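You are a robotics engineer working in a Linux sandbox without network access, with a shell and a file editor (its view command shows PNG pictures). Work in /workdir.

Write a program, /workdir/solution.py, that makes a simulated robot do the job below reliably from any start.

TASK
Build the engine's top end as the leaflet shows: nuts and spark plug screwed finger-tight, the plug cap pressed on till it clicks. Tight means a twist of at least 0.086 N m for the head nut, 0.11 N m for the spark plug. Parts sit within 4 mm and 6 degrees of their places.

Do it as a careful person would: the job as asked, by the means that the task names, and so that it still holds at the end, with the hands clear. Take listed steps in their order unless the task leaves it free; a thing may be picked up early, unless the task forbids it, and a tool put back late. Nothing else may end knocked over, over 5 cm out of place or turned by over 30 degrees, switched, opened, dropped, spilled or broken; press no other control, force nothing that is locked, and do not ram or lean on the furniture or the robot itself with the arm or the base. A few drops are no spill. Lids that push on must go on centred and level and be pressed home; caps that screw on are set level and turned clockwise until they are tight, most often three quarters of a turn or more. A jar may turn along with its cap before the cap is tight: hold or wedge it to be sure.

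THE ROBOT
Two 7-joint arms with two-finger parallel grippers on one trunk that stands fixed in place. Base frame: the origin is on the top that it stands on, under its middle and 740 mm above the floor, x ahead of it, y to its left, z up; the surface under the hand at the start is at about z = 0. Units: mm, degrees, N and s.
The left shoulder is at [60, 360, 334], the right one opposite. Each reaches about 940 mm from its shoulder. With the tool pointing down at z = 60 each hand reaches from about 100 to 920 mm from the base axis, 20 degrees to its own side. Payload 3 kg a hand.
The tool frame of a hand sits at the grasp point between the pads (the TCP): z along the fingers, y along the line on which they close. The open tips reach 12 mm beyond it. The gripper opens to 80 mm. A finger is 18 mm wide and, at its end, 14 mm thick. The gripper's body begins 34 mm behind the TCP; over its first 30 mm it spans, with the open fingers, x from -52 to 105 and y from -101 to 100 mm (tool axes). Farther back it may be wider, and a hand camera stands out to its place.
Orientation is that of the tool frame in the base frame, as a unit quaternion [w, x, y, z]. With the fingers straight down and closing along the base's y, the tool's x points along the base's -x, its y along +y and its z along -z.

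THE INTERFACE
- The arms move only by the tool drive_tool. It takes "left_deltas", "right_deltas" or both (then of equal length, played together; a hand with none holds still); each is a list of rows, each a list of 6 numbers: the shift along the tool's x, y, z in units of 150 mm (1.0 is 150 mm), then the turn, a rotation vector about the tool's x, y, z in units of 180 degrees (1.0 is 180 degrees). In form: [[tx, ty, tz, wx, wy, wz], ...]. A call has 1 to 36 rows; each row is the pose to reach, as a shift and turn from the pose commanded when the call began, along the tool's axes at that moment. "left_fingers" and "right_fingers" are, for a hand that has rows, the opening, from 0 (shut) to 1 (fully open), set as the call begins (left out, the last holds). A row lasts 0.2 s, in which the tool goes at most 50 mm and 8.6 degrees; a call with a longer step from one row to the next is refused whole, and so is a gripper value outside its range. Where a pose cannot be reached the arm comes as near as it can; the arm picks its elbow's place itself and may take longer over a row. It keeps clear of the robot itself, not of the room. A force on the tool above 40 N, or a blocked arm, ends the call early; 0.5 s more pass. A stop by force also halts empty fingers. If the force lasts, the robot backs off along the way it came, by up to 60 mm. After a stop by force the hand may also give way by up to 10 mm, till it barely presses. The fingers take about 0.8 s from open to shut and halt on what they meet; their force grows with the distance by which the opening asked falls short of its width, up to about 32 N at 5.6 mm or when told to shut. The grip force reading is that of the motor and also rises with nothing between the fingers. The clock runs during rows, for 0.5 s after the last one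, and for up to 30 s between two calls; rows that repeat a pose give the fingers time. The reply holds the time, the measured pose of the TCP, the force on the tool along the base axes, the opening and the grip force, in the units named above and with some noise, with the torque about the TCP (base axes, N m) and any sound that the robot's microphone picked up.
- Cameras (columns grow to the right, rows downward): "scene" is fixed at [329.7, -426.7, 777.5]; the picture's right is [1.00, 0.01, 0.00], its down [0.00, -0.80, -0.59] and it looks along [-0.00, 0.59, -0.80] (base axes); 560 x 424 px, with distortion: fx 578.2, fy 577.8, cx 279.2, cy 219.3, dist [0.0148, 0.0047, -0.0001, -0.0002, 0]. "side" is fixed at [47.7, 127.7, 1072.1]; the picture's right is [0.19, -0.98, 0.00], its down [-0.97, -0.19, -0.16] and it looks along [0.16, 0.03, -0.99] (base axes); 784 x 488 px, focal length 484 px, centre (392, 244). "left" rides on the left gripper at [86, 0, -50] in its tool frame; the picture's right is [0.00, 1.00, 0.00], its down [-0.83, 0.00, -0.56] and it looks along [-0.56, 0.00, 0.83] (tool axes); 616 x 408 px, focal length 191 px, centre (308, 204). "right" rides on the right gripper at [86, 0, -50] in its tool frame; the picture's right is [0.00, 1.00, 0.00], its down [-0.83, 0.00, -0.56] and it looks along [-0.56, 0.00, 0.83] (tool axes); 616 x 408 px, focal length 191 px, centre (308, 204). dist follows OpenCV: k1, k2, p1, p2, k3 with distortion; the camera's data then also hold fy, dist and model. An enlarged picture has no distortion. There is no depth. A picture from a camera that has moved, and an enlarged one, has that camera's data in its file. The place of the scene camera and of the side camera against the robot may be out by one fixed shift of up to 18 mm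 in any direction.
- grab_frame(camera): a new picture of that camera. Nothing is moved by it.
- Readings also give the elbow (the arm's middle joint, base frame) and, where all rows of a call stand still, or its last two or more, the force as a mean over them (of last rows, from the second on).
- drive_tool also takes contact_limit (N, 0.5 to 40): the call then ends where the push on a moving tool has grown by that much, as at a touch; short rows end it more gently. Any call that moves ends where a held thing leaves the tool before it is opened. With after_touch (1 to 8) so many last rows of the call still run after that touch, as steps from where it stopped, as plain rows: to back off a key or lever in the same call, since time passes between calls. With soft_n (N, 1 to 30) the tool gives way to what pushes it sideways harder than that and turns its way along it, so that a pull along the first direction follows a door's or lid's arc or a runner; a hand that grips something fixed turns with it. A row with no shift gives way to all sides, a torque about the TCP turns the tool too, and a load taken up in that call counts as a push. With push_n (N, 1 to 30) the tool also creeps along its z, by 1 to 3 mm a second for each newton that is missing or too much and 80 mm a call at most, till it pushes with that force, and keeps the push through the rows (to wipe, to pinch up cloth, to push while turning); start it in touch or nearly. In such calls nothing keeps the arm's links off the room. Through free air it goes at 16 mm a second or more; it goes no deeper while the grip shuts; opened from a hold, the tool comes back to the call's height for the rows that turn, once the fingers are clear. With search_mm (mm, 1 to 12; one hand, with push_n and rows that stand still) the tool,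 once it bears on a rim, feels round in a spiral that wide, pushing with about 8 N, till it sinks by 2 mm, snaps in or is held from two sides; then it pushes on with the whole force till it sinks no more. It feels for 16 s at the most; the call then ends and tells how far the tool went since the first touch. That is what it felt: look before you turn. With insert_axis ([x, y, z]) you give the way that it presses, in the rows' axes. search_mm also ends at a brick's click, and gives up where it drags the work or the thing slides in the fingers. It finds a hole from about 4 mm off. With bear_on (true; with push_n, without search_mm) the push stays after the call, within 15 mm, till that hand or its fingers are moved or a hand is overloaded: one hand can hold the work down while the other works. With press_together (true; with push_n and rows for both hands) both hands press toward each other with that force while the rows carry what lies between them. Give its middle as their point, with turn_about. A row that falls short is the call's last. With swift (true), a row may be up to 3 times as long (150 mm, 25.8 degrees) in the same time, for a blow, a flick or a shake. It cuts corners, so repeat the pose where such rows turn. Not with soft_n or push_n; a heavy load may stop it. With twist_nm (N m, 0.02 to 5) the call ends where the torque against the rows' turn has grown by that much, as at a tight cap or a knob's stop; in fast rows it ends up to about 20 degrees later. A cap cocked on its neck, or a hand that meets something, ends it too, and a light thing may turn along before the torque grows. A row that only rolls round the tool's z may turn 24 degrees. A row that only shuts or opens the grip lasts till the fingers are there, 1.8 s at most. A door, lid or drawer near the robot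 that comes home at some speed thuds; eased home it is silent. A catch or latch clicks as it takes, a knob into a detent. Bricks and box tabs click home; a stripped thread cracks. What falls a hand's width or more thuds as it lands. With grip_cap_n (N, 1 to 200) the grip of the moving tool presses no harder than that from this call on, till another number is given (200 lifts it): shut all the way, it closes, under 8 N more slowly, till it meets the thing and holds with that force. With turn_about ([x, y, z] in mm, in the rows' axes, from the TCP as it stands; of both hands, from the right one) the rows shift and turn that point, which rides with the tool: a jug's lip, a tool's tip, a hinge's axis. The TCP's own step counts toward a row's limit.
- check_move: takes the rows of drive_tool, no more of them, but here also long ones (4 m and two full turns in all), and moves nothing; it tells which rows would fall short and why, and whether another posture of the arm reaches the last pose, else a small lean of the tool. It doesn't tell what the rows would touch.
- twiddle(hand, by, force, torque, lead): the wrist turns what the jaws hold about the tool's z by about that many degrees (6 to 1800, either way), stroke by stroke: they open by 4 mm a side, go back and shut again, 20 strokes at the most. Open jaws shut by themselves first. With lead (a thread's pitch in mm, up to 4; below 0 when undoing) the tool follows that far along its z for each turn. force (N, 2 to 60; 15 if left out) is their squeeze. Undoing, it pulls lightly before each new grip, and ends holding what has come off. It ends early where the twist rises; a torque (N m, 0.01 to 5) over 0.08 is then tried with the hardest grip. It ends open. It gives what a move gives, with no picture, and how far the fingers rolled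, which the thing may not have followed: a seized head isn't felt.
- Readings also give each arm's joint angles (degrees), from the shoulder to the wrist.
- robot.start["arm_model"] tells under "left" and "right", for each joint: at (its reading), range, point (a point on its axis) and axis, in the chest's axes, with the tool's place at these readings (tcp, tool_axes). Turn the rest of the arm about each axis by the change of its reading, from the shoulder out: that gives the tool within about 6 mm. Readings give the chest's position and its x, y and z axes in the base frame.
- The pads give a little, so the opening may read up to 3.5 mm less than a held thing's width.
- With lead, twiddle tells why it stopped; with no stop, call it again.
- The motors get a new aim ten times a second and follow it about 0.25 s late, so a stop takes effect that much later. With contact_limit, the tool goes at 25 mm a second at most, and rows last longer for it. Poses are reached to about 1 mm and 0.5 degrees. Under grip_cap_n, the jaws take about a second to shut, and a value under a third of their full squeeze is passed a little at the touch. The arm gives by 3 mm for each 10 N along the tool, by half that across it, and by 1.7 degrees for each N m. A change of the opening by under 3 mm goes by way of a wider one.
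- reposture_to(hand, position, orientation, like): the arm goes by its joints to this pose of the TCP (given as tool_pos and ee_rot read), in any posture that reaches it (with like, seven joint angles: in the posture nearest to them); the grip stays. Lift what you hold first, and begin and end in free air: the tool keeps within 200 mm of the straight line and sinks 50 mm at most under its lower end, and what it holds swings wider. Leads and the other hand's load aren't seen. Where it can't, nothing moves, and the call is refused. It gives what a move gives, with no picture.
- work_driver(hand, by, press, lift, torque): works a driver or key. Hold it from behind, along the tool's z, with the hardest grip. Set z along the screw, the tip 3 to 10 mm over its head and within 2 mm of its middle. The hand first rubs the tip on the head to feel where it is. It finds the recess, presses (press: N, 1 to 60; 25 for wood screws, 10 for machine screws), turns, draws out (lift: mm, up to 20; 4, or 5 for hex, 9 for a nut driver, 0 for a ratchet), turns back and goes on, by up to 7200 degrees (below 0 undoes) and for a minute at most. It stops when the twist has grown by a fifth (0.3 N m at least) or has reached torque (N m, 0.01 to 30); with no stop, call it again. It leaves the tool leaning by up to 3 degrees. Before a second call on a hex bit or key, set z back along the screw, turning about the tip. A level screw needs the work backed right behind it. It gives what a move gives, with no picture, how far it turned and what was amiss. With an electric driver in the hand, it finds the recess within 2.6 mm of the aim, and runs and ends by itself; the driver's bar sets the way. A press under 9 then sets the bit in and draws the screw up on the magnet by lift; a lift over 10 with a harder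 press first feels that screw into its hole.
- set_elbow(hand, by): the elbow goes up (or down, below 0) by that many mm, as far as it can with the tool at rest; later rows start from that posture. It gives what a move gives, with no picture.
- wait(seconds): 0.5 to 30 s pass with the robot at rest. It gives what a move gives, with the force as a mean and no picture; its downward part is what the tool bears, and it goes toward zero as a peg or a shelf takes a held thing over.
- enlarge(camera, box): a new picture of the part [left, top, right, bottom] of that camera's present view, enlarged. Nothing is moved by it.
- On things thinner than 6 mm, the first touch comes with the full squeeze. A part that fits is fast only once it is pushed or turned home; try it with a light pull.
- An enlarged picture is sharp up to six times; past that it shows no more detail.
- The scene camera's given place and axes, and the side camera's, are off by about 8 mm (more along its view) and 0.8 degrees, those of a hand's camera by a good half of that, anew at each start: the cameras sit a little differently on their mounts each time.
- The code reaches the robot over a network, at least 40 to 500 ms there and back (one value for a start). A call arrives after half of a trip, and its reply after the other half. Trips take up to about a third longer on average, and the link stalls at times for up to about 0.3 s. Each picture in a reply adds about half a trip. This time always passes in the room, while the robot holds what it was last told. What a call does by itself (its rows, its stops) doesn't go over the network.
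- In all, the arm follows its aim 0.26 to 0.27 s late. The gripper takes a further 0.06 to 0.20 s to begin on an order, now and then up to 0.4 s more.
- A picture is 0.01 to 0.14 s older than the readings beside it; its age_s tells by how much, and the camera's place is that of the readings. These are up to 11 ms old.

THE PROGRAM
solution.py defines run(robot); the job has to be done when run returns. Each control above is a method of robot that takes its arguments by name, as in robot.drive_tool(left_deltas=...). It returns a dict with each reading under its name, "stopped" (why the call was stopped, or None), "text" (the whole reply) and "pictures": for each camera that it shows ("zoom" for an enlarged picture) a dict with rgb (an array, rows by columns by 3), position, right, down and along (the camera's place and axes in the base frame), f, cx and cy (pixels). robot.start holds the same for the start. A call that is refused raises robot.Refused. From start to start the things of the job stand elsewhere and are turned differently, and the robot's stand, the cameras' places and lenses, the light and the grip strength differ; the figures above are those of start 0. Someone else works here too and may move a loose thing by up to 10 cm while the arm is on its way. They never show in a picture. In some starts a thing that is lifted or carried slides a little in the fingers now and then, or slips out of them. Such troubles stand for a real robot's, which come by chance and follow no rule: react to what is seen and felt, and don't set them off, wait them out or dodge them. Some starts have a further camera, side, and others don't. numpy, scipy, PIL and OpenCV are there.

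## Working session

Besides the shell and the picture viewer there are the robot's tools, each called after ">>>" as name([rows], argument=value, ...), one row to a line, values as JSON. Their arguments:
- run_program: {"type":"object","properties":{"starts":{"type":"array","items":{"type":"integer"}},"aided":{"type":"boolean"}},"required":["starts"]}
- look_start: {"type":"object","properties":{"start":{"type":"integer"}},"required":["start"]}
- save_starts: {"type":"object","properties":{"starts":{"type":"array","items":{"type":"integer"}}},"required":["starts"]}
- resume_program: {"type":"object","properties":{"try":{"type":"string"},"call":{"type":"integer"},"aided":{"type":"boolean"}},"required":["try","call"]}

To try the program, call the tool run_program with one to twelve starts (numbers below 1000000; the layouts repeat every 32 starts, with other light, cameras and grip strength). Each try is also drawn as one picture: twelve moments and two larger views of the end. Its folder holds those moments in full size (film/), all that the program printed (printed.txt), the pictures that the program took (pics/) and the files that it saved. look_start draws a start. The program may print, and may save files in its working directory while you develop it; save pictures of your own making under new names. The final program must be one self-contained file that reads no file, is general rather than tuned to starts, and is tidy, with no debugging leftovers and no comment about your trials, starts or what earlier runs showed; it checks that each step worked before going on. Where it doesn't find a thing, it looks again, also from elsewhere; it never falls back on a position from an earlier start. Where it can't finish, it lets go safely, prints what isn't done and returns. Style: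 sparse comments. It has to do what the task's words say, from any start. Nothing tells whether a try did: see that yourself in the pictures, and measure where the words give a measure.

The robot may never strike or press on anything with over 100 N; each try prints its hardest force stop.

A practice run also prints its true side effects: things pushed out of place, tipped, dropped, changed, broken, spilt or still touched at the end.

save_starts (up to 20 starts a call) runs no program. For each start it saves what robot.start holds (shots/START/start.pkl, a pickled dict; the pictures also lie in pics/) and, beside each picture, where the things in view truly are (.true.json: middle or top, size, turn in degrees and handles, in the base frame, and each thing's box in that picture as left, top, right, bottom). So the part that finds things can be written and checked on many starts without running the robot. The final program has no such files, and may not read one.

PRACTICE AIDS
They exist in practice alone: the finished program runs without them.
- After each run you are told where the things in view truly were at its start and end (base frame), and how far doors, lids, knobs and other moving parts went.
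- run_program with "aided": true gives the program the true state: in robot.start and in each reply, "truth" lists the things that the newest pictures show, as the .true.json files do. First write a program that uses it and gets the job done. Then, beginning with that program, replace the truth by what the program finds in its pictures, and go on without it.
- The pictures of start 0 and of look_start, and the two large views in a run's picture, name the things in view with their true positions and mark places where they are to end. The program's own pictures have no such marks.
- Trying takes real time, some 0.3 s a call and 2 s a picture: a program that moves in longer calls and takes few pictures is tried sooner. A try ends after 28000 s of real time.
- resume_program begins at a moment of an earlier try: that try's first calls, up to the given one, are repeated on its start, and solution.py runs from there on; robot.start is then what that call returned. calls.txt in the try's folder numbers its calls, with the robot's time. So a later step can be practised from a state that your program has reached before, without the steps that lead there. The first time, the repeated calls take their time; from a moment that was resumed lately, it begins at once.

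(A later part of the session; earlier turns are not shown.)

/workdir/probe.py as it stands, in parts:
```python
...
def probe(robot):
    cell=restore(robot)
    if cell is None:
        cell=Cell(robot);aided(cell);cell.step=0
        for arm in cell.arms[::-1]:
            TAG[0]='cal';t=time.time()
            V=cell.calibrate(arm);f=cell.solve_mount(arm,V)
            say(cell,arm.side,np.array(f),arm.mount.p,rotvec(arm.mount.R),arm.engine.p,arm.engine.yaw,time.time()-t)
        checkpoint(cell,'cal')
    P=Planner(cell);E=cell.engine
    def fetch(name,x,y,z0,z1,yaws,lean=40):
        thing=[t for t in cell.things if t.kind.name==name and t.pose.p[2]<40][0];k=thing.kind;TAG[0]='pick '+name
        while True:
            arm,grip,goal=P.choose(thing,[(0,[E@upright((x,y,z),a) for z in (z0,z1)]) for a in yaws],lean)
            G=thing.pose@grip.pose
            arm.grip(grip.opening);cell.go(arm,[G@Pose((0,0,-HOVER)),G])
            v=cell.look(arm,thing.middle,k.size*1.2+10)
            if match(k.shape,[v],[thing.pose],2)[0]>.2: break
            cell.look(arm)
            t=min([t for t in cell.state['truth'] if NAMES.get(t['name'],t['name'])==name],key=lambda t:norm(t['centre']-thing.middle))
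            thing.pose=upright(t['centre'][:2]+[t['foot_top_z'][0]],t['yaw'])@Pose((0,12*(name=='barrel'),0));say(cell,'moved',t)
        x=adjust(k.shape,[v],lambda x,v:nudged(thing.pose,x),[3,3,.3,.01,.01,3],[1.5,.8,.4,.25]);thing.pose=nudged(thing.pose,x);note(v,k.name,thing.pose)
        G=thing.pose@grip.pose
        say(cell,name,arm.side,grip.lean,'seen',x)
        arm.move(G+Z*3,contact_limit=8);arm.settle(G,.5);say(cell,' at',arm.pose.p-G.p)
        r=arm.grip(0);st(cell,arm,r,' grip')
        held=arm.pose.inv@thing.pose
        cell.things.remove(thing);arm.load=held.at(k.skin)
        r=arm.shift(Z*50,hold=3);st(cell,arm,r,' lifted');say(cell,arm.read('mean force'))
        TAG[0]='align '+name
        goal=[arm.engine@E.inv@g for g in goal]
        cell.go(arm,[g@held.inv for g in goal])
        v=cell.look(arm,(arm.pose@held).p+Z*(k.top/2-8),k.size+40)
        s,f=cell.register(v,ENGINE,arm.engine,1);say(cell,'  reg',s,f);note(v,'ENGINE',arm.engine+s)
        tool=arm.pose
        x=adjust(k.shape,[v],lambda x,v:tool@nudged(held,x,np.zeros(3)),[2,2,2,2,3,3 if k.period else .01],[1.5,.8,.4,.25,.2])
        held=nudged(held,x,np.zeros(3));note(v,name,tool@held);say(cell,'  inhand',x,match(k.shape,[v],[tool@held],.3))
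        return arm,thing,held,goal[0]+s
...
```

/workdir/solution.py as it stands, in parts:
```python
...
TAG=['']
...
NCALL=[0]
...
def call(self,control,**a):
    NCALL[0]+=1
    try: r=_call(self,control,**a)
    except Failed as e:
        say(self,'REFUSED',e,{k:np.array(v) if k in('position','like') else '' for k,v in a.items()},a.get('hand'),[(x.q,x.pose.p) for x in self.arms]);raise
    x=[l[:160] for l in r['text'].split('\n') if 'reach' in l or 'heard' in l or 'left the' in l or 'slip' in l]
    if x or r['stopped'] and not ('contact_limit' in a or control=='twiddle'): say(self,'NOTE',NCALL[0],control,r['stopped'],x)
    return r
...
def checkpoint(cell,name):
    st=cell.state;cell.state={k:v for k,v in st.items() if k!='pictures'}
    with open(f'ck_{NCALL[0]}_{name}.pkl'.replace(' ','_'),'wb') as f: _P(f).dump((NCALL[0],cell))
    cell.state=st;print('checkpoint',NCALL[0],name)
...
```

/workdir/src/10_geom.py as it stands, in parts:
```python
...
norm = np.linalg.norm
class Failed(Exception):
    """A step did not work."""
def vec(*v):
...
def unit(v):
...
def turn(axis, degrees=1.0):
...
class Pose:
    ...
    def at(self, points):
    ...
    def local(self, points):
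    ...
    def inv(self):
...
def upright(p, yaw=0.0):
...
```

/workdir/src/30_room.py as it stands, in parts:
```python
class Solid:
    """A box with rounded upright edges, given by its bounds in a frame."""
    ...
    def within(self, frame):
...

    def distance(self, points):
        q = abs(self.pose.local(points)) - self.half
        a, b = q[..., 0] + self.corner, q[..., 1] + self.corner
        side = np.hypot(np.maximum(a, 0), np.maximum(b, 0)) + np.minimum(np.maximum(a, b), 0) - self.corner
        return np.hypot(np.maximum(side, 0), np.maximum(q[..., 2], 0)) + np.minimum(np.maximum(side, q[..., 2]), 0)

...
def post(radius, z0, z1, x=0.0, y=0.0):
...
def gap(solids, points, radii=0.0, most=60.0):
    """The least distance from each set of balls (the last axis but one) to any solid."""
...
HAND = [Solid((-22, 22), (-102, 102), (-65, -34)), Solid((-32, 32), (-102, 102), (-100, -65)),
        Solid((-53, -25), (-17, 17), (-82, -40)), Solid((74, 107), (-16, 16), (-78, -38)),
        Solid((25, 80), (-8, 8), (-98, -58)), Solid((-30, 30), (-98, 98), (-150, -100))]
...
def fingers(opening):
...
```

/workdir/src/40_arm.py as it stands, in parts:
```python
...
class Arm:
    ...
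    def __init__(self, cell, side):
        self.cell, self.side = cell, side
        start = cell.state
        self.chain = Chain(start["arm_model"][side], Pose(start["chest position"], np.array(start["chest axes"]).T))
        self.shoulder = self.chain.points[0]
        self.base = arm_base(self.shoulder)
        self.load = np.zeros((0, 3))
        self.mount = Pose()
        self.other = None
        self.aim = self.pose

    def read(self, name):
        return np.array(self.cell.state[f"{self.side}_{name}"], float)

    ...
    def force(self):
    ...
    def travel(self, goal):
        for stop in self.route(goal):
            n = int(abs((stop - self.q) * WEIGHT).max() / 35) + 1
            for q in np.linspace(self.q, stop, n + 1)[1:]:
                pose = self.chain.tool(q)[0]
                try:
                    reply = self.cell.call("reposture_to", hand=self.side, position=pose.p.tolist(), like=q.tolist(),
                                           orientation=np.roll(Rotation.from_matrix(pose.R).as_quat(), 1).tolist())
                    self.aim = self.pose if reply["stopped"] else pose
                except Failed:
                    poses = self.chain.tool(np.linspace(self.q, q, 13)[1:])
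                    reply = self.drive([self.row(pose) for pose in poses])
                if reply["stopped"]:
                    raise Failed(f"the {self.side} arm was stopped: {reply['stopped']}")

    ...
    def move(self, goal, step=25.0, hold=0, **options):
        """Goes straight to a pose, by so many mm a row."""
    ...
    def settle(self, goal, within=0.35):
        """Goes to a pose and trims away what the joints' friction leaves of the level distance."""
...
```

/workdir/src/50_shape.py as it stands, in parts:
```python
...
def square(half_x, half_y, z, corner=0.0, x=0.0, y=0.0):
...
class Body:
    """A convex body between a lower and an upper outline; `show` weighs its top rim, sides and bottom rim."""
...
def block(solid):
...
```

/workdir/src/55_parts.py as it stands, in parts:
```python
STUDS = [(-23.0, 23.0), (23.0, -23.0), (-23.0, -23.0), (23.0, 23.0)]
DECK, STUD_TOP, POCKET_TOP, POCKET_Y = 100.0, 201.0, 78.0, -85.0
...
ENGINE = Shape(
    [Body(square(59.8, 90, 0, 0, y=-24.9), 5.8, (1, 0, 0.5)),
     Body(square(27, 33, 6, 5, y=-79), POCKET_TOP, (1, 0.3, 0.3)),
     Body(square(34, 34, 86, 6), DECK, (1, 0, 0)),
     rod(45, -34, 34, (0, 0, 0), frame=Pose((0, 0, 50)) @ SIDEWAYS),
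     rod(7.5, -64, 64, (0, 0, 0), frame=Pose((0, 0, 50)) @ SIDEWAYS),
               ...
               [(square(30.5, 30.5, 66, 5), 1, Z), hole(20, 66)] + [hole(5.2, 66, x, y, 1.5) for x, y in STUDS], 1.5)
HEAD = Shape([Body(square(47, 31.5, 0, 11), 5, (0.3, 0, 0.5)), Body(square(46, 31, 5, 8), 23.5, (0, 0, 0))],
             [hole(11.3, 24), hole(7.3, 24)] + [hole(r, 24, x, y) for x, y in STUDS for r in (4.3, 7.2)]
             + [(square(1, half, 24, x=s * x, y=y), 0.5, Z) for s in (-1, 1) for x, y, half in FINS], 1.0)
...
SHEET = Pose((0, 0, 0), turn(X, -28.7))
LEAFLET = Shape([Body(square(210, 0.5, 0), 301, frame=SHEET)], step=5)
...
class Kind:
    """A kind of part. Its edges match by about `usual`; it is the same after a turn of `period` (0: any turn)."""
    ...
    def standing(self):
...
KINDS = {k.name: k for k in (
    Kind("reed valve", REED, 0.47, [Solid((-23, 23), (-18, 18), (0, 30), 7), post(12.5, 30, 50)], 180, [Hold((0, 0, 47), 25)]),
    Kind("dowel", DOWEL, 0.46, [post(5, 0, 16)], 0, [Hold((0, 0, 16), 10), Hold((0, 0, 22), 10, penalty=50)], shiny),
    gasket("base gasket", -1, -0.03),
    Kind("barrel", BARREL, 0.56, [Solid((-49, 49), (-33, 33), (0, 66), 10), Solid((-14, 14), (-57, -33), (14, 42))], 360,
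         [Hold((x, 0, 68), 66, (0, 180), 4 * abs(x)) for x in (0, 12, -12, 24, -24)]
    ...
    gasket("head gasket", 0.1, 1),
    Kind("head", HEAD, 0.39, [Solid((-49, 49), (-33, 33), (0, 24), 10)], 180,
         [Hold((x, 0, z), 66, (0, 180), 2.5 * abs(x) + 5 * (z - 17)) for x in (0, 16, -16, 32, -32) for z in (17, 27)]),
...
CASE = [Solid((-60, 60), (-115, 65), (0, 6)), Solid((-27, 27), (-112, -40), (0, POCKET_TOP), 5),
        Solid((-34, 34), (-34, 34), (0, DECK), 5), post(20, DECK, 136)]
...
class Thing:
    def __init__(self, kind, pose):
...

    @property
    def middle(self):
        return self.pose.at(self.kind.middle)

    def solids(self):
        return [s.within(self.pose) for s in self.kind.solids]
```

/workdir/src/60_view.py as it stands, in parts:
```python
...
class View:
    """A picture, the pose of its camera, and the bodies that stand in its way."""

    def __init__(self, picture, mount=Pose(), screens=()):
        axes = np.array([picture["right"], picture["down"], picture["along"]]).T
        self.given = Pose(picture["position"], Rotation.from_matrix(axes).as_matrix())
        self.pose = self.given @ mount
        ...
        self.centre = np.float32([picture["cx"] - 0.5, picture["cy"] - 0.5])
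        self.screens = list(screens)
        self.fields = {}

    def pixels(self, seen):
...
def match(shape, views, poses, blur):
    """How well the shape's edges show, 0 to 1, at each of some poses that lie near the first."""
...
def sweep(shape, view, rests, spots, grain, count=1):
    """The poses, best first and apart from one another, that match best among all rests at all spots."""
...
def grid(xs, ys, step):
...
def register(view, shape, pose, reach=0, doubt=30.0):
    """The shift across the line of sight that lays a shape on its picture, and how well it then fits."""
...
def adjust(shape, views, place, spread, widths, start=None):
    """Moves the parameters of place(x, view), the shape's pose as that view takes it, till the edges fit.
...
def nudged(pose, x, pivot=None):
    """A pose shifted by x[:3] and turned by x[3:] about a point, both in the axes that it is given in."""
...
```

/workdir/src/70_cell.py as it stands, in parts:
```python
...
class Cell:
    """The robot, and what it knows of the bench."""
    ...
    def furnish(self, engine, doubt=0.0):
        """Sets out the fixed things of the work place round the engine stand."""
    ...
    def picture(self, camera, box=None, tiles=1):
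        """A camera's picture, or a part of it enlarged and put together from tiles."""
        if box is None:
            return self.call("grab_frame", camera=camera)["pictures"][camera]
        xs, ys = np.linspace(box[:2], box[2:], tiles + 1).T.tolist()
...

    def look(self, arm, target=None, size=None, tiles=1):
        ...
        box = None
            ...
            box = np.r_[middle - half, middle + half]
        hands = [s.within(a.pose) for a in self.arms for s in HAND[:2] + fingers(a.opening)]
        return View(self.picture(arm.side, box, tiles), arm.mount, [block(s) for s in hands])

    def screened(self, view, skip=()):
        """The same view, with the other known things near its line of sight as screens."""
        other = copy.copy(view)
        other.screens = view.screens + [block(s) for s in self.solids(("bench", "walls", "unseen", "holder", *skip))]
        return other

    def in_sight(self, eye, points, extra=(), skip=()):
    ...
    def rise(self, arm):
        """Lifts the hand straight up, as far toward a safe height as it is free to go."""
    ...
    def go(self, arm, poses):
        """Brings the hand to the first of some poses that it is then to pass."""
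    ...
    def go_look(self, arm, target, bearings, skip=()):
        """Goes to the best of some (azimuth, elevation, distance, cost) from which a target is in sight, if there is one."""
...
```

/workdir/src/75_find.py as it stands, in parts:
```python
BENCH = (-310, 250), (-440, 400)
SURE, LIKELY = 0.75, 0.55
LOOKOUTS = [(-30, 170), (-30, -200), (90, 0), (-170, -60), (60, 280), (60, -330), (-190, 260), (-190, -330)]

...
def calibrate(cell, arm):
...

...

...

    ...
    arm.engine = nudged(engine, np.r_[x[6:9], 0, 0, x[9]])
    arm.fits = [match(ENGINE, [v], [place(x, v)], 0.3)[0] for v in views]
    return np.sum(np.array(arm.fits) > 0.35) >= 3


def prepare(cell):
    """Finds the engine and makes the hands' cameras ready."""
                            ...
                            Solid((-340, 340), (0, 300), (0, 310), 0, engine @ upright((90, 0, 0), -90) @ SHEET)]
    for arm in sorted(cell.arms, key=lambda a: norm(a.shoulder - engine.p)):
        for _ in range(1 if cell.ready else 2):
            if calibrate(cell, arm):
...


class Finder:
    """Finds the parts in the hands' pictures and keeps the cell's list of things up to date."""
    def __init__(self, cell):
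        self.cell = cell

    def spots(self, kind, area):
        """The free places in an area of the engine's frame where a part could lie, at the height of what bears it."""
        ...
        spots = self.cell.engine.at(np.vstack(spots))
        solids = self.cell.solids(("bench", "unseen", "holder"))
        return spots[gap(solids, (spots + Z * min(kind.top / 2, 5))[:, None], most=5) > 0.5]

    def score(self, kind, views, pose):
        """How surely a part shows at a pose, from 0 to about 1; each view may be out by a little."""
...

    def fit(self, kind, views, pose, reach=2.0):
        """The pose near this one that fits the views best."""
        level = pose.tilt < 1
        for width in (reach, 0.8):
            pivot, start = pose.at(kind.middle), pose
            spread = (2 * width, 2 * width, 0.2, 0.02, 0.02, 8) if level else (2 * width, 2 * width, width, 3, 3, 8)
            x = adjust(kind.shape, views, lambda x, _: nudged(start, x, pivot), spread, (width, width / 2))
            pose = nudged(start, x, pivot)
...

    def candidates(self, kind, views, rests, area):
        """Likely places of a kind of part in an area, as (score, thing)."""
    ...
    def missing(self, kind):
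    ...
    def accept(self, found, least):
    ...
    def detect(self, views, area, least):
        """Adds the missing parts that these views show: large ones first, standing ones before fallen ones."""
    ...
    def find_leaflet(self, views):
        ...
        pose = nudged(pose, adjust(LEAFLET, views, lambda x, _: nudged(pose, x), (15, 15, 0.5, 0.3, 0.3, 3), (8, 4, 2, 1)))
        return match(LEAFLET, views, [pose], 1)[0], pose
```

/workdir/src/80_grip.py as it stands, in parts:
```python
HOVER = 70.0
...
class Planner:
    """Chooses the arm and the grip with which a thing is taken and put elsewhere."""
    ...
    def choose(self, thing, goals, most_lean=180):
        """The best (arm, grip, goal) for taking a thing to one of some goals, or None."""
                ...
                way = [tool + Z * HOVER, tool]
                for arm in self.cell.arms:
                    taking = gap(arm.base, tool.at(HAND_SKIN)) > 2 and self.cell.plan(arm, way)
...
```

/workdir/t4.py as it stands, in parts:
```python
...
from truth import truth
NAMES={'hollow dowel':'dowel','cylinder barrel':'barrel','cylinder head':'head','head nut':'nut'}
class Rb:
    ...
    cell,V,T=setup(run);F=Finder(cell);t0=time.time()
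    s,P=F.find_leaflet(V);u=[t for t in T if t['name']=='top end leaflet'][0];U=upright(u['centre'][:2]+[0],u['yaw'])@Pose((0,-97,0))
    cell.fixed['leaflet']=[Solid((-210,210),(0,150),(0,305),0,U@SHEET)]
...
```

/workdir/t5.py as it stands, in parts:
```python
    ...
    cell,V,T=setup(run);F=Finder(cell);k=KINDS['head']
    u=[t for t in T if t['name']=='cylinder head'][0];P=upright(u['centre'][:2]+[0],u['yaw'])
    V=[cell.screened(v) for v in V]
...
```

View /workdir/v/a.png

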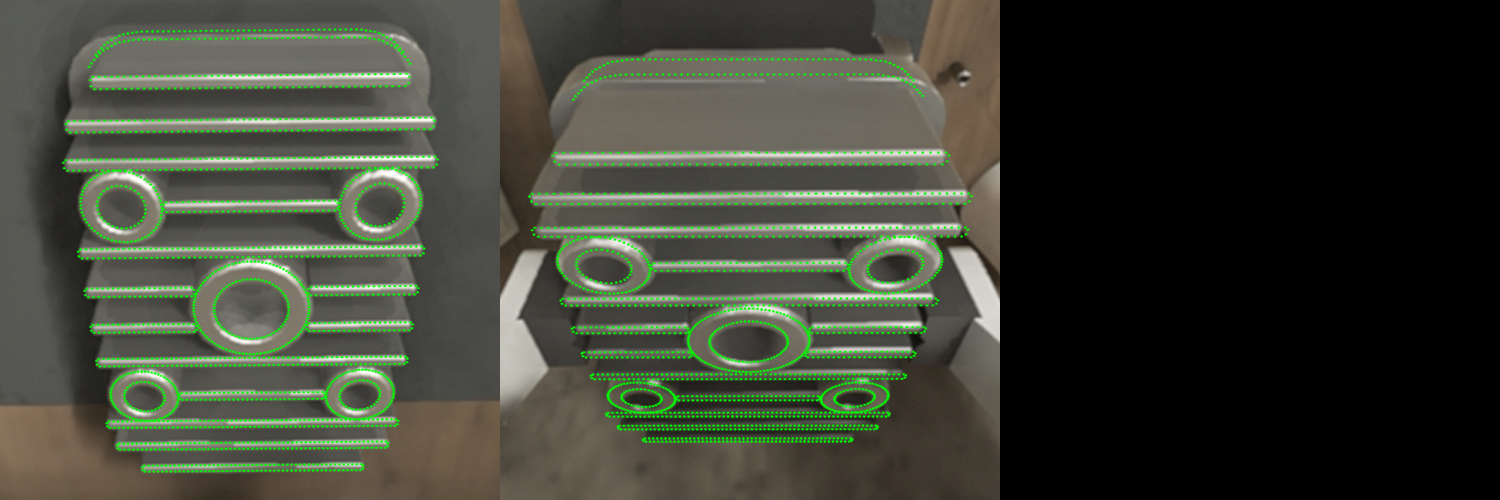

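```bash
cd /workdir && python3 - <<'E'
s=open('src/55_parts.py').read()
s=s.replace('Body(square(47, 31.5, 0, 11), 5, (0.3, 0, 0.5))','Body(square(48.5, 33, 0, 11), 5, (0.3, 0, 0.5))').replace('Kind("head", HEAD, 0.39','Kind("head", HEAD, 0.5')
open('src/55_parts.py','w').write(s)

s=open('src/40_arm.py').read()
s=s.replace('''        self.load = np.zeros((0, 3))
        self.mount = Pose()
''','''        self.thing, self.held = None, Pose()
        self.mount = Pose()
''')
s=s.replace('''    def solids(self):
        balls = [post(0.9 * r, -0.9 * r, 0.9 * r).within(Pose(c))
                 for c, r in zip(self.chain.balls(self.q)[0], self.chain.radii)]
        return self.base + balls + [s.within(self.pose) for s in HAND + fingers(self.opening)]
''','''    @property
    def load(self):
        return self.held.at(self.thing.kind.skin) if self.thing else np.zeros((0, 3))

    def links(self, more=0.0):
        sizes = 0.9 * self.chain.radii + more
        return [post(r, -r, r).within(Pose(c)) for c, r in zip(self.chain.balls(self.q)[0], sizes)]

    def solids(self):
        return self.base + self.links(20) + [s.grown(15).within(self.pose) for s in HAND + fingers(self.opening)]

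    def check_hold(self):
        if self.thing and self.opening < 0.5 * self.width:
            raise Failed(f"the {self.thing.kind.name} slipped out of the fingers")
''')
s=s.replace('''                if reply["stopped"]:
                    raise Failed(f"the {self.side} arm was stopped''','''                self.check_hold()
                if reply["stopped"]:
                    raise Failed(f"the {self.side} arm was stopped''')
s=s.replace('''            self.aim = self.pose
        return reply
''','''            self.aim = self.pose
        self.check_hold()
        return reply
''')
s=s.replace('self.thing, self.held = None, Pose()','self.thing, self.held, self.width = None, Pose(), 0.0')
open('src/40_arm.py','w').write(s)

s=open('src/30_room.py').read()
s=s.replace('''    def distance(self, points):''','''    def grown(self, by):
        return Solid(*(self.bounds + (-by, by)), self.corner + by, self.frame)

    def distance(self, points):''')
open('src/30_room.py','w').write(s)

s=open('src/70_cell.py').read()
s=s.replace('''        hands = [s.within(a.pose) for a in self.arms for s in HAND[:2] + fingers(a.opening)]
        return View(self.picture(arm.side, box, tiles), arm.mount, [block(s) for s in hands])
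''','''        robot = [s.within(a.pose) for a in self.arms for s in HAND[:2] + fingers(a.opening)]
        robot += arm.base + arm.links()[:-5] + arm.other.base + arm.other.links() + [s.within(arm.other.pose) for s in HAND[2:]]
        return View(self.picture(arm.side, box, tiles), arm.mount).behind(robot)
''')
s=s.replace('''        """The same view, with the other known things near its line of sight as screens."""
        other = copy.copy(view)
        other.screens = view.screens + [block(s) for s in self.solids(("bench", "walls", "unseen", "holder", *skip))]
        return other
''','''        return view.behind(self.solids(("bench", "walls", "unseen", "holder", *skip)))
''')
open('src/70_cell.py','w').write(s)

s=open('src/60_view.py').read()
s=s.replace('def __init__(self, picture, mount=Pose(), screens=()):','def __init__(self, picture, mount=Pose()):')
s=s.replace('''        self.screens = list(screens)
        self.fields = {}
''','''        self.screens, self.fields = [], {}

    def behind(self, solids):
        """The same view with more things in its way."""
        corners = np.c_[(vec(*self.rgb.shape[1::-1]) * ((0, 0), (1, 0), (1, 1), (0, 1)) - self.centre) / self.f, np.ones(4)]
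        inward = unit(np.cross(corners, np.roll(corners, -1, 0)))
        other = copy.copy(self)
        other.screens = self.screens + [block(s) for s in solids if (inward @ self.pose.local(s.pose.p)).min() > -norm(s.half)]
        return other
''')
open('src/60_view.py','w').write(s)

s=open('src/80_grip.py').read()
s=s.replace('for arm in self.cell.arms:','for arm in self.cell.ready:')
open('src/80_grip.py','w').write(s)

s=open('src/75_find.py').read()
s=s.replace('''LOOKOUTS = [(-30, 170), (-30, -200), (90, 0), (-170, -60), (60, 280), (60, -330), (-190, 260), (-190, -330)]''',
'''LOOKOUTS = [[(-100, 170), (-100, -200), (70, 170), (70, -200)], [(-200, -20), (140, 0), (-40, 300), (-40, -330)],
            [(-230, 270), (150, 300), (-230, -330), (150, -330)]]''')
s=s.replace('''    arm.fits = [match(ENGINE, [v], [place(x, v)], 0.3)[0] for v in views]
    return np.sum(np.array(arm.fits) > 0.35) >= 3
''','''    return sum(match(ENGINE, [v], [place(x, v)], 0.3)[0] > 0.35 for v in views) >= 3
''')
s=s.replace('''    for arm in sorted(cell.arms, key=lambda a: norm(a.shoulder - engine.p)):
        for _ in range(1 if cell.ready else 2):''','''    for arm in sorted(cell.arms, key=lambda a: norm(a.shoulder - engine.p)):
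        for _ in range(2 if norm((arm.shoulder - engine.p)[:2]) < 850 else 0):''')
s=s.replace('''        solids = self.cell.solids(("bench", "unseen", "holder"))
''','''        solids = self.cell.solids(("bench", "unseen", "holder")) + [s.grown(-8) for a in self.cell.arms for s in a.base[1:]]
''')
s=s.replace('''        return match(LEAFLET, views, [pose], 1)[0], pose
''','''        self.cell.fixed["leaflet"] = [Solid((-220, 220), (-3, 160), (-20, 308), 0, pose @ SHEET)]
        return match(LEAFLET, views, [pose], 1)[0]

    def overlook(self, target, size, distance, tiles=1):
        """A view of a place from above, as a list that is empty if no hand gets there."""
        bearings = [(a, e, distance + d, 4 * (90 - e) + abs(d) + self.rng.uniform(0, 60))
                    for a in range(0, 360, 30) for e in (90, 80, 65) for d in (0, 50, -50)]
        for arm in sorted(self.cell.ready, key=lambda a: norm(a.shoulder - target)):
            if self.cell.go_look(arm, target, bearings, self.cell.things + ["engine", "built"]):
                return [self.cell.look(arm, target, size, tiles)]
        return []

    def survey(self, kinds=KINDS.values(), rounds=2):
        """Looks over the whole bench, and again from elsewhere while one of these kinds is missing."""
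        for lookouts in LOOKOUTS[:rounds]:
            views = [view for x, y in lookouts for view in self.overlook(self.cell.engine.at((x, y, 0)), 520, 430, 2)]
            if "leaflet" not in self.cell.fixed:
                log("leaflet", self.find_leaflet(views))
            self.detect(views, BENCH, LIKELY)
            self.cell.fixed.pop("unseen", None)
            if not any(self.missing(kind) for kind in kinds):
                break

    def search(self, kind, around=None, views=()):
        """Looks for a missing part: first round a place, then everywhere."""
        count = self.missing(kind)
        if around is not None:
            area = self.cell.engine.local(around)[:2, None] + (-135, 135)
            self.accept(self.candidates(kind, views, kind.standing(), area), SURE)
            for least in (SURE, LIKELY):
                if self.missing(kind) == count:
                    self.detect(self.overlook(around * vec(1, 1, 0), 300, 300, 2), area, least)
        if self.missing(kind) == count:
            self.survey([kind], len(LOOKOUTS))

    def confirm(self, thing, views, reach=0.0):
        """Corrects a thing's pose from close views, and tells whether it is there."""
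        kind, views = thing.kind, [self.cell.screened(view, (thing,)) for view in views]
        poses = [thing.pose]
        if reach:
            spots = thing.pose.p + grid((-reach, reach), (-reach, reach), kind.grain / 2)
            poses += sweep(kind.shape, views[0], [Pose((0, 0, 0), thing.pose.R)], spots, kind.grain / 2)
        poses = [self.fit(kind, views, pose, kind.grain / 2 if reach else 0.8, 0.3) for pose in poses]
        scores = [self.score(kind, views, pose) for pose in poses]
        log("confirm", kind.name, np.array(scores), poses[np.argmax(scores)].p - thing.pose.p)
        note(views[-1], kind.name, poses[np.argmax(scores)])
        if max(scores) > LIKELY:
            thing.pose = poses[np.argmax(scores)]
        return max(scores) > LIKELY
''')
s=s.replace('''        self.cell = cell

    def spots''','''        self.cell, self.rng = cell, np.random.default_rng(0)

    def spots''')
s=s.replace('''    def fit(self, kind, views, pose, reach=2.0):''','''    def fit(self, kind, views, pose, coarse=2.0, fine=0.8):''')
s=s.replace('''        for width in (reach, 0.8):
            pivot, start = pose.at(kind.middle), pose
            spread = (2 * width, 2 * width, 0.2, 0.02, 0.02, 8) if level else (2 * width, 2 * width, width, 3, 3, 8)
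''','''        spin = 8 if kind.period or not level else 0.02
        for width in (coarse, fine):
            pivot, start = pose.at(kind.middle), pose
            spread = (3, 3, 0.2, 0.02, 0.02, spin) if level else (3, 3, 0.5, 3, 3, spin)
''')
open('src/75_find.py','w').write(s)
E
cat > src/90_job.py <<'E'
class Seat:
    """Where a part goes on the engine, with the heights of its foot as it enters, as the hand stops, and at rest."""

    def __init__(self, name, place, yaws, entry, stop, rest, push, pitch=0.0, torque=0.0):
        self.kind, self.place, self.yaws = KINDS[name], place, yaws
        self.entry, self.stop, self.rest = entry, stop, rest
        self.push, self.pitch, self.torque = push, pitch, torque

    def pose(self, height, yaw=None):
        return upright((*self.place, height), self.yaws[0] if yaw is None else yaw)


ANY, SQUARE = range(0, 360, 30), range(0, 360, 90)
LEAFLET_STEPS = [
    Seat("reed valve", (0, POCKET_Y), (90, 270), POCKET_TOP, 53.8, 53.8, 3),
    *[Seat("dowel", stud, ANY, STUD_TOP, 160, 93, 2.5) for stud in STUDS[::2]],
    Seat("base gasket", (0, 0), SQUARE, STUD_TOP, 163, DECK, 2),
    Seat("barrel", (0, 0), (-90,), STUD_TOP, 101.5, 101.5, 8),
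    Seat("head gasket", (0, 0), SQUARE, STUD_TOP, 172, 167.5, 2),
    Seat("head", (0, 0), (90, 270), STUD_TOP, 169, 169, 5),
    *[Seat("nut", stud, ANY, STUD_TOP, 199, 193, 3, 1.0, 0.11) for stud in STUDS],
    Seat("spark plug", (0, 0), ANY, 193, 186.6, 180.6, 3, 1.25, 0.14),
    Seat("plug cap", (0, 0), ANY, 253, 216.6, 215.6, 4)]
PECKS = sorted(0.7 * grid((-3, 4), (-2, 3), 1), key=lambda p: norm(p * (1, 1.5, 0)))


class Job:
    def __init__(self, robot):
        self.cell = Cell(robot)
        self.finder, self.planner = Finder(self.cell), Planner(self.cell)
        self.built = []

    def goals(self, seat):
        return [(0, [self.cell.engine @ seat.pose(z, yaw) for z in (seat.entry + 8, max(seat.stop, seat.rest * bool(seat.pitch)))])
                for yaw in seat.yaws]

    def clearings(self, thing):
        """Goals that stand a thing on the emptiest places of the bench."""
        spots = self.cell.engine.at(grid((-200, 160), (-330, 330), 20))
        room = self.cell.solids(("bench", thing)) + [s for arm in self.cell.arms for s in arm.base]
        tall = [s for s in room if s.distance(s.pose.p * vec(1, 1, 0) + 90 * Z) < 25 or s.pose.p[2] > 90]
        clear = gap(room, spots[:, None] + 10 * Z, most=150) - thing.kind.size / 2
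        cost = 3 * np.maximum(45 - clear, 0) + 150 - gap(tall, spots[:, None] + 70 * Z, most=150) + 0.05 * norm(spots - thing.middle, axis=1)
        cost[clear < 15] = np.inf
        goals = []
        while len(goals) < 48 and np.isfinite(cost.min()):
            spot, penalty = spots[cost.argmin()], cost.min()
            goals += [(penalty, [upright(spot + Z * h, yaw) for h in (40, 0)]) for yaw in ANY]
            cost[norm(spots - spot, axis=1) < 110] = np.inf
        return goals

    def take(self, arm, thing, grip):
        """Picks a thing up. False if it turns out to lie otherwise than was planned for."""
        cell, kind, planned = self.cell, thing.kind, thing.pose
        tool = planned @ grip.pose
        log("take", kind.name, arm.side, grip.lean, grip.pose.p, grip.opening, cell.engine.local(planned.p), planned.tilt)
        arm.grip(grip.opening)
        cell.go(arm, [tool + Z * HOVER, tool])
        views = []
        for height in (HOVER, 0):
            if not height:
                tool = thing.pose @ grip.pose
                arm.move(tool + Z * 40)
                arm.move(tool, 5, contact_limit=6)
                arm.settle(arm.aim, 0.5)
            views.append(cell.look(arm, thing.middle, 1.1 * kind.size + 20))
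            if not self.finder.confirm(thing, views[::-1], 8 * bool(height)):
                if not height:
                    arm.move(tool + Z * HOVER)
                cell.things.remove(thing)
                self.finder.search(kind, thing.middle, [cell.look(arm)])
                return False
            moved = norm(thing.pose.at(kind.skin) - planned.at(kind.skin), axis=1).max()
            if moved > 4 + kind.size / 50 or not height and norm(arm.pose.p - tool.p) > 3:
                log("moved", moved, arm.pose.p - tool.p)
                arm.move(tool + Z * HOVER)
                return False
        arm.settle(thing.pose @ grip.pose, 0.4)
        held = arm.pose.inv @ thing.pose
        arm.grip(0)
        log("gripped", arm.opening, arm.force, held.p)
        if abs(arm.opening - grip.width) > 4.5:
            arm.grip(grip.opening)
            arm.shift(Z * HOVER)
            raise Failed(f"the {kind.name} was not gripped")
        cell.things.remove(thing)
        arm.thing, arm.held, arm.width = thing, held + Y * (grip.pose.inv.p - held.p)[1], arm.opening
        arm.shift(Z * 45, 10)
        return True

    def measure(self, arm, view):
        """Finds how the held thing sits in the fingers."""
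        kind, tool, held = arm.thing.kind, arm.pose, arm.held
        view = self.cell.screened(view)

        def place(x, _=None):
            return tool @ nudged(held, x, np.zeros(3))

        spin = 3 if kind.period else 0.05
        x = adjust(kind.shape, [view], place, (1, 2, 1, 2, 3, spin), (1.5, 0.8, 0.4, 0.25, 0.2))
        fit = match(kind.shape, [view], [place(x)], 0.3)[0] / kind.usual
        log("in hand", x, fit, arm.opening)
        arm.held = tool.inv @ place(x)
        note(view, kind.name, place(x))
        return fit

    def lower(self, arm, goal, depth, push):
        """Lowers the held thing from a pose till it bears on something or has gone down so far; gives how far it went."""
        def sunk():
            return goal.p[2] - (arm.pose @ arm.held).p[2]

        free = arm.force[2]
        for _ in range(int(depth / 40) + 3):
            rest = min(depth - sunk(), 50)
            stopped = arm.shift(-Z * (rest + 0.3), 1.5, contact_limit=push)["stopped"]
            if sunk() > depth - 1 or arm.force[2] - free > push or stopped and arm.force[2] - free > 0.3 * push:
                break
        return sunk()

    def insert(self, arm, seat, goal):
        """Feeds the held thing into its seat from just above, feeling round where it catches."""
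        bottom = goal.p[2] - seat.entry + seat.stop
        clearing = seat.stop > seat.rest and not seat.pitch and seat.kind.name != "plug cap"
        across = turn(Z, arm.pose.yaw)
        height, caught, pecks = goal.p[2] + 2, np.inf, []
        for attempt in range(45):
            start = Pose(np.r_[goal.p[:2], height], goal.R) + (across @ pecks.pop(0) if pecks else 0)
            arm.settle(start @ arm.held.inv)
            foot = height - self.lower(arm, start, height - bottom + 3 * (not clearing), seat.push)
            log("lowered", attempt, foot - bottom, across.T @ (start.p - goal.p), across.T @ ((arm.pose @ arm.held).p - goal.p), arm.force)
            if foot < bottom + min(2.5, (seat.entry - seat.stop) / 2):
                return foot - bottom
            if foot < caught - 2.5:
                goal, caught, pecks = Pose(np.r_[start.p[:2], goal.p[2]], goal.R), foot, list(PECKS[1:])
            elif not pecks:
                break
            height = foot + 2
            arm.shift(Z * (height - (arm.aim @ arm.held).p[2]))
        raise Failed(f"the {seat.kind.name} does not go in")

    def let_go(self, arm, by=8.0):
        thing, arm.thing = arm.thing, None
        thing.pose = arm.pose @ arm.held
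        arm.grip(arm.opening + by)
        return thing

    def set_down(self, arm, goal):
        self.cell.go(arm, [pose @ arm.held.inv for pose in goal])
        self.measure(arm, self.cell.look(arm, (arm.pose @ arm.held).at(arm.thing.kind.middle), arm.thing.kind.size + 30))
        start = goal[-1] + Z * 8
        arm.move(start @ arm.held.inv, 10)
        log("set down", self.lower(arm, start, 11, 2 + arm.thing.kind.size / 30), arm.force)
        self.cell.things.append(self.let_go(arm, 12))
        arm.shift(Z * HOVER)

    def fetch(self, seat):
        """Gets a part for a seat into a hand, by way of a better place if need be: (arm, goal)."""
        for _ in range(8):
            things = [thing for thing in self.cell.things if thing.kind is seat.kind]
            if not things:
                self.finder.search(seat.kind)
                things = [thing for thing in self.cell.things if thing.kind is seat.kind]
            ways = [(t, True, 0 if seat.pitch else 45) for t in things] + [(t, False, 100) for t in things] + [(t, True, 100) for t in things]
            for thing, direct, lean in ways:
                choice = self.planner.choose(thing, self.goals(seat) if direct else self.clearings(thing), lean)
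                if choice:
                    break
            else:
                raise Failed(f"no hand gets at the {seat.kind.name}" if things else f"the {seat.kind.name} was not found")
            arm, grip, goal = choice
            if self.take(arm, thing, grip):
                if direct:
                    return arm, goal
                self.set_down(arm, goal)
        raise Failed(f"the {seat.kind.name} could not be picked up")

    def host(self, arm, seat):
        """The shape that shows best where a seat is, its pose as this arm takes it, and what not to count as in its way."""
        name = {"spark plug": "head", "plug cap": "spark plug", "nut": "head"}.get(seat.kind.name)
        for thing in self.built:
            if thing.kind.name == name:
                return thing.kind.shape, arm.engine @ self.cell.engine.inv @ thing.pose, name
        return ENGINE, arm.engine, "engine"

    def screw(self, arm, seat):
        turned = 0
        for _ in range(3):
            reply = self.cell.call("twiddle", hand=arm.side, by=1800, lead=seat.pitch, torque=seat.torque, force=15)
            arm.aim = arm.pose
            turned += reply["fingers rolled"]
            log("twiddle", turned, reply["stopped"], arm.engine.local(arm.pose.p), arm.force)
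            if "twist" in (reply["stopped"] or ""):
                return turned
        raise Failed(f"the {seat.kind.name} does not come tight")

    def press(self, arm):
        for _ in range(14):
            reply = arm.shift(-1.5 * Z, hold=1)
            log("press", arm.force, arm.engine.local((arm.pose @ arm.held).p), reply.get("heard"))
            if reply.get("heard"):
                return
            if arm.force[2] > 28:
                break
        raise Failed("the plug cap does not click")

    def inspect(self, arm, seat, pose):
        """Looks whether a part rests in its seat; gives its pose and how far it stands too high, or None."""
        cell, kind = self.cell, seat.kind
        own = arm.engine @ cell.engine.inv @ pose
        target = own.at(kind.top * Z)
        near = arm.pose.yaw
        cell.go_look(arm, target, [(near + a, e, r, abs(a) / 2 + 2 * abs(e - 50) + r / 5)
                                   for a in range(-180, 180, 20) for e in (50, 62) for r in (200, 260)], ("engine",) * (kind.size > 60))
        view = cell.screened(cell.look(arm, target, kind.size + 70), ("engine",))
        view = view.behind([s.grown(-0.3).within(arm.engine) for s in CASE[1:4]])
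        heights = np.arange(-3, 14.0)
        fits = [register(view, kind.shape, own + Z * h, doubt=0.5) for h in heights]
        best = np.argmax([fit for _, fit in fits])
        note(view, kind.name, own + Z * heights[best])
        log("inspect", kind.name, heights[best], fits[best][0], np.array([f for _, f in fits]) / kind.usual)
        start = own
        x = adjust(kind.shape, [view], lambda x, _: nudged(start, x), (1, 1, 0.1, 0.02, 0.02, 3 if kind.period else 0.02), (0.8, 0.4, 0.25))
        log("  sits", x)
        return cell.engine @ arm.engine.inv @ nudged(start, x)

    def mount(self, seat):
        cell, kind = self.cell, seat.kind
        arm, goal = self.fetch(seat)
        own = [arm.engine @ cell.engine.inv @ pose for pose in goal]
        cell.go(arm, [pose @ arm.held.inv for pose in own])
        view = cell.look(arm, (arm.pose @ arm.held).p + Z * (kind.top / 2 - 8), kind.size + 40)
        self.measure(arm, view)
        shape, pose, name = self.host(arm, seat)
        shift, fit = register(cell.screened(view, (name,)).behind([s.within(arm.pose @ arm.held) for s in kind.solids]), shape, pose, doubt=0.5)
        log("host", shift, fit, pose.p - arm.engine.p)
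        note(view, {"engine": "ENGINE"}.get(name, name), pose + shift)
        if name in ("head", "spark plug") and not any(seat.place):
            shift = shift + (pose.p - arm.engine.p) * vec(1, 1, 0)
        self.insert(arm, seat, own[0] + shift - 8 * Z)
        if kind.name == "plug cap":
            self.press(arm)
        if seat.pitch:
            thing, arm.thing = arm.thing, None
            self.screw(arm, seat)
        else:
            thing = self.let_go(arm, 8 if kind.size < 80 else 14)
        arm.shift(Z * (max(STUD_TOP, seat.rest + kind.top) + 30 - arm.pose.p[2]))
        thing.pose = self.inspect(arm, seat, Pose(np.r_[goal[0].p[:2], cell.engine.p[2] + seat.rest], goal[0].R))
        self.built.append(thing)
        cell.wanted.remove(kind.name)
        cell.fixed[kind.name] = cell.fixed.get(kind.name, []) + thing.solids()

    def recover(self):
        for arm in self.cell.arms:
            if arm.thing:
                thing = self.let_go(arm, 20)
                self.cell.rise(arm)
                self.finder.search(thing.kind, thing.middle)

    def build(self):
        for seat in LEAFLET_STEPS[len(self.built):]:
            for attempt in range(3):
                try:
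                    self.mount(seat)
                    break
                except Failed as trouble:
                    print(trouble)
                    self.recover()
            else:
                return
E
cat > dbg.py <<'E'
import pickle,time,io,base64,traceback
np.set_printoptions(precision=2,suppress=True,linewidth=250)
LOG=[];TAG=[''];NCALL=[0];CELL=[None];OUT=[];T0=time.time()
def log(*a):
    c=CELL[0]
    if c is None: return
    OUT.append(f"[{NCALL[0]} {c.state['time_s']:.0f}s p{len(LOG)}] "+' '.join(f'{x:.2f}' if isinstance(x,float) else str(x) for x in a))
    open('log.txt','w').write('\n'.join(OUT)+'\n')
_look=Cell.look
def look(self,arm,target=None,size=None,tiles=1):
    v=_look(self,arm,target,size,tiles)
    LOG.append(dict(rgb=v.rgb,f=v.f,centre=v.centre,given=(v.given.p,v.given.R),pose=(v.pose.p,v.pose.R),hand=arm.side,t=self.state['time_s'],tag=TAG[0],
       tools=[(a.pose.p,a.pose.R,a.opening) for a in self.arms],q=[a.q for a in self.arms],target=target,items=[],truth=self.state.get('truth'),call=NCALL[0],
       things=[(t.kind.name,t.pose.p,t.pose.R) for t in self.things]))
    if self.engine is not None: LOG[-1]['E']=(self.engine.p,self.engine.R)
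    if tiles>1: LOG[-1]['engine']=LOG[-1]['E']
    v.rec=LOG[-1]
    return v
Cell.look=look
def note(v,name,pose): v.rec['items'].append((name,pose.p,pose.R))
def dump(): pickle.dump(LOG,open('log.pkl','wb'))
NAMES={'hollow dowel':'dowel','cylinder barrel':'barrel','cylinder head':'head','head nut':'nut'}
def aided(cell,engine=True,T=None):
    T=T or cell.robot.start['truth']
    if engine:
        g=[t for t in T if t['name']=='base gasket'][0]['centre']
        cell.furnish(Pose((g[0]+75,g[1]-245,0)));cell.ready=[a for a in cell.arms if norm((a.shoulder-cell.engine.p)[:2])<850]
    cell.fixed.pop('unseen',None)
    for t in T:
        n=NAMES.get(t['name'],t['name'])
        if n=='top end leaflet':
            cell.fixed['leaflet']=[Solid((-220,220),(-3,160),(-20,308)).within(upright(t['centre'][:2]+[0],t['yaw'])@Pose((0,-97,0),turn(X,-28.7)))]
        elif n in KINDS and not t['tilt']:
            P=upright(t['centre'][:2]+[t['foot_top_z'][0]],t['yaw'])
            if n=='barrel': P=P@Pose((0,12,0))
            cell.things.append(Thing(KINDS[n],P))
_call=Cell.call
def call(self,control,**a):
    NCALL[0]+=1;CELL[0]=self
    try: r=_call(self,control,**a)
    except Failed as e:
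        log('REFUSED',e,{k:np.array(v) for k,v in a.items() if k in('position','like')},a.get('hand'),[(x.q,x.pose.p) for x in self.arms]);raise
    x=[l[:200] for l in r['text'].split('\n') if 'reach' in l or 'heard' in l or 'left the' in l or 'slip' in l]
    if x or r['stopped'] and not ('as much as was asked' in r['stopped'] or control=='twiddle'): log('NOTE',control,r['stopped'],x)
    return r
Cell.call=call
class _P(pickle.Pickler):
    def persistent_id(self,o):
        if isinstance(o,type) and globals().get(o.__name__) is o and o.__module__==Pose.__module__: return ('g',o.__name__)
        if isinstance(o,Kind): return ('k',o.name)
        if type(o).__name__=='Robot': return ('r',0)
def checkpoint(job,name):
    cell=job.cell;st=cell.state;cell.state={k:v for k,v in st.items() if k!='pictures'}
    with open(f'ck_{NCALL[0]}_{name}.pkl'.replace(' ','_'),'wb') as f: _P(f).dump((NCALL[0],job))
    cell.state=st;log('checkpoint',name)
def unpickle(data,robot):
    class U(pickle.Unpickler):
        def persistent_load(self,p): return globals()[p[1]] if p[0]=='g' else KINDS[p[1]] if p[0]=='k' else robot
    NCALL[0],job=U(io.BytesIO(data)).load()
    return job
def restore(robot):
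    if 'RESUME' not in globals(): return None
    job=unpickle(base64.b64decode(RESUME),robot)
    job.cell.state.update(robot.start);CELL[0]=job.cell
    return job
if 'Job' in globals():
    _mount=Job.mount
    def mount(self,seat):
        TAG[0]=seat.kind.name;checkpoint(self,f'{len(self.built)}');log('=====',seat.kind.name,f'real {time.time()-T0:.0f} cpu {time.process_time():.0f}')
        try: _mount(self,seat)
        except Failed as e: log('FAILED',e);raise
        finally:
            T=self.cell.state.get('truth') or []
            log('truth',[(t['name'][-6:],*self.cell.engine.local(t['centre']).round().tolist(),t['yaw'],t['tilt']) for t in T if NAMES.get(t['name'],t['name'])==seat.kind.name])
    Job.mount=mount
E
cat > c2.py <<'E'
def run(robot):
    try:
        job=restore(robot)
        if job is None:
            job=Job(robot);cell=job.cell
            prepare(cell)
            aided(cell,False)
            for t in cell.things: t.pose=t.pose+Z*cell.engine.p[2]
            log('ready',[a.side for a in cell.ready],[k.name for k in KINDS.values() if job.finder.missing(k)])
        del LEAFLET_STEPS[STOP:]
        job.build()
        print('built',len(job.built))
    except Exception: log(traceback.format_exc());print(traceback.format_exc()[-600:])
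    finally: dump()
STOP=7
E
sed -i 's/\["engine", "built"\]/["engine", *KINDS]/' src/75_find.py
python3 build.py 99 dbg.py c2.py && python3 -c "import solution"
```

```text
(no output)
```

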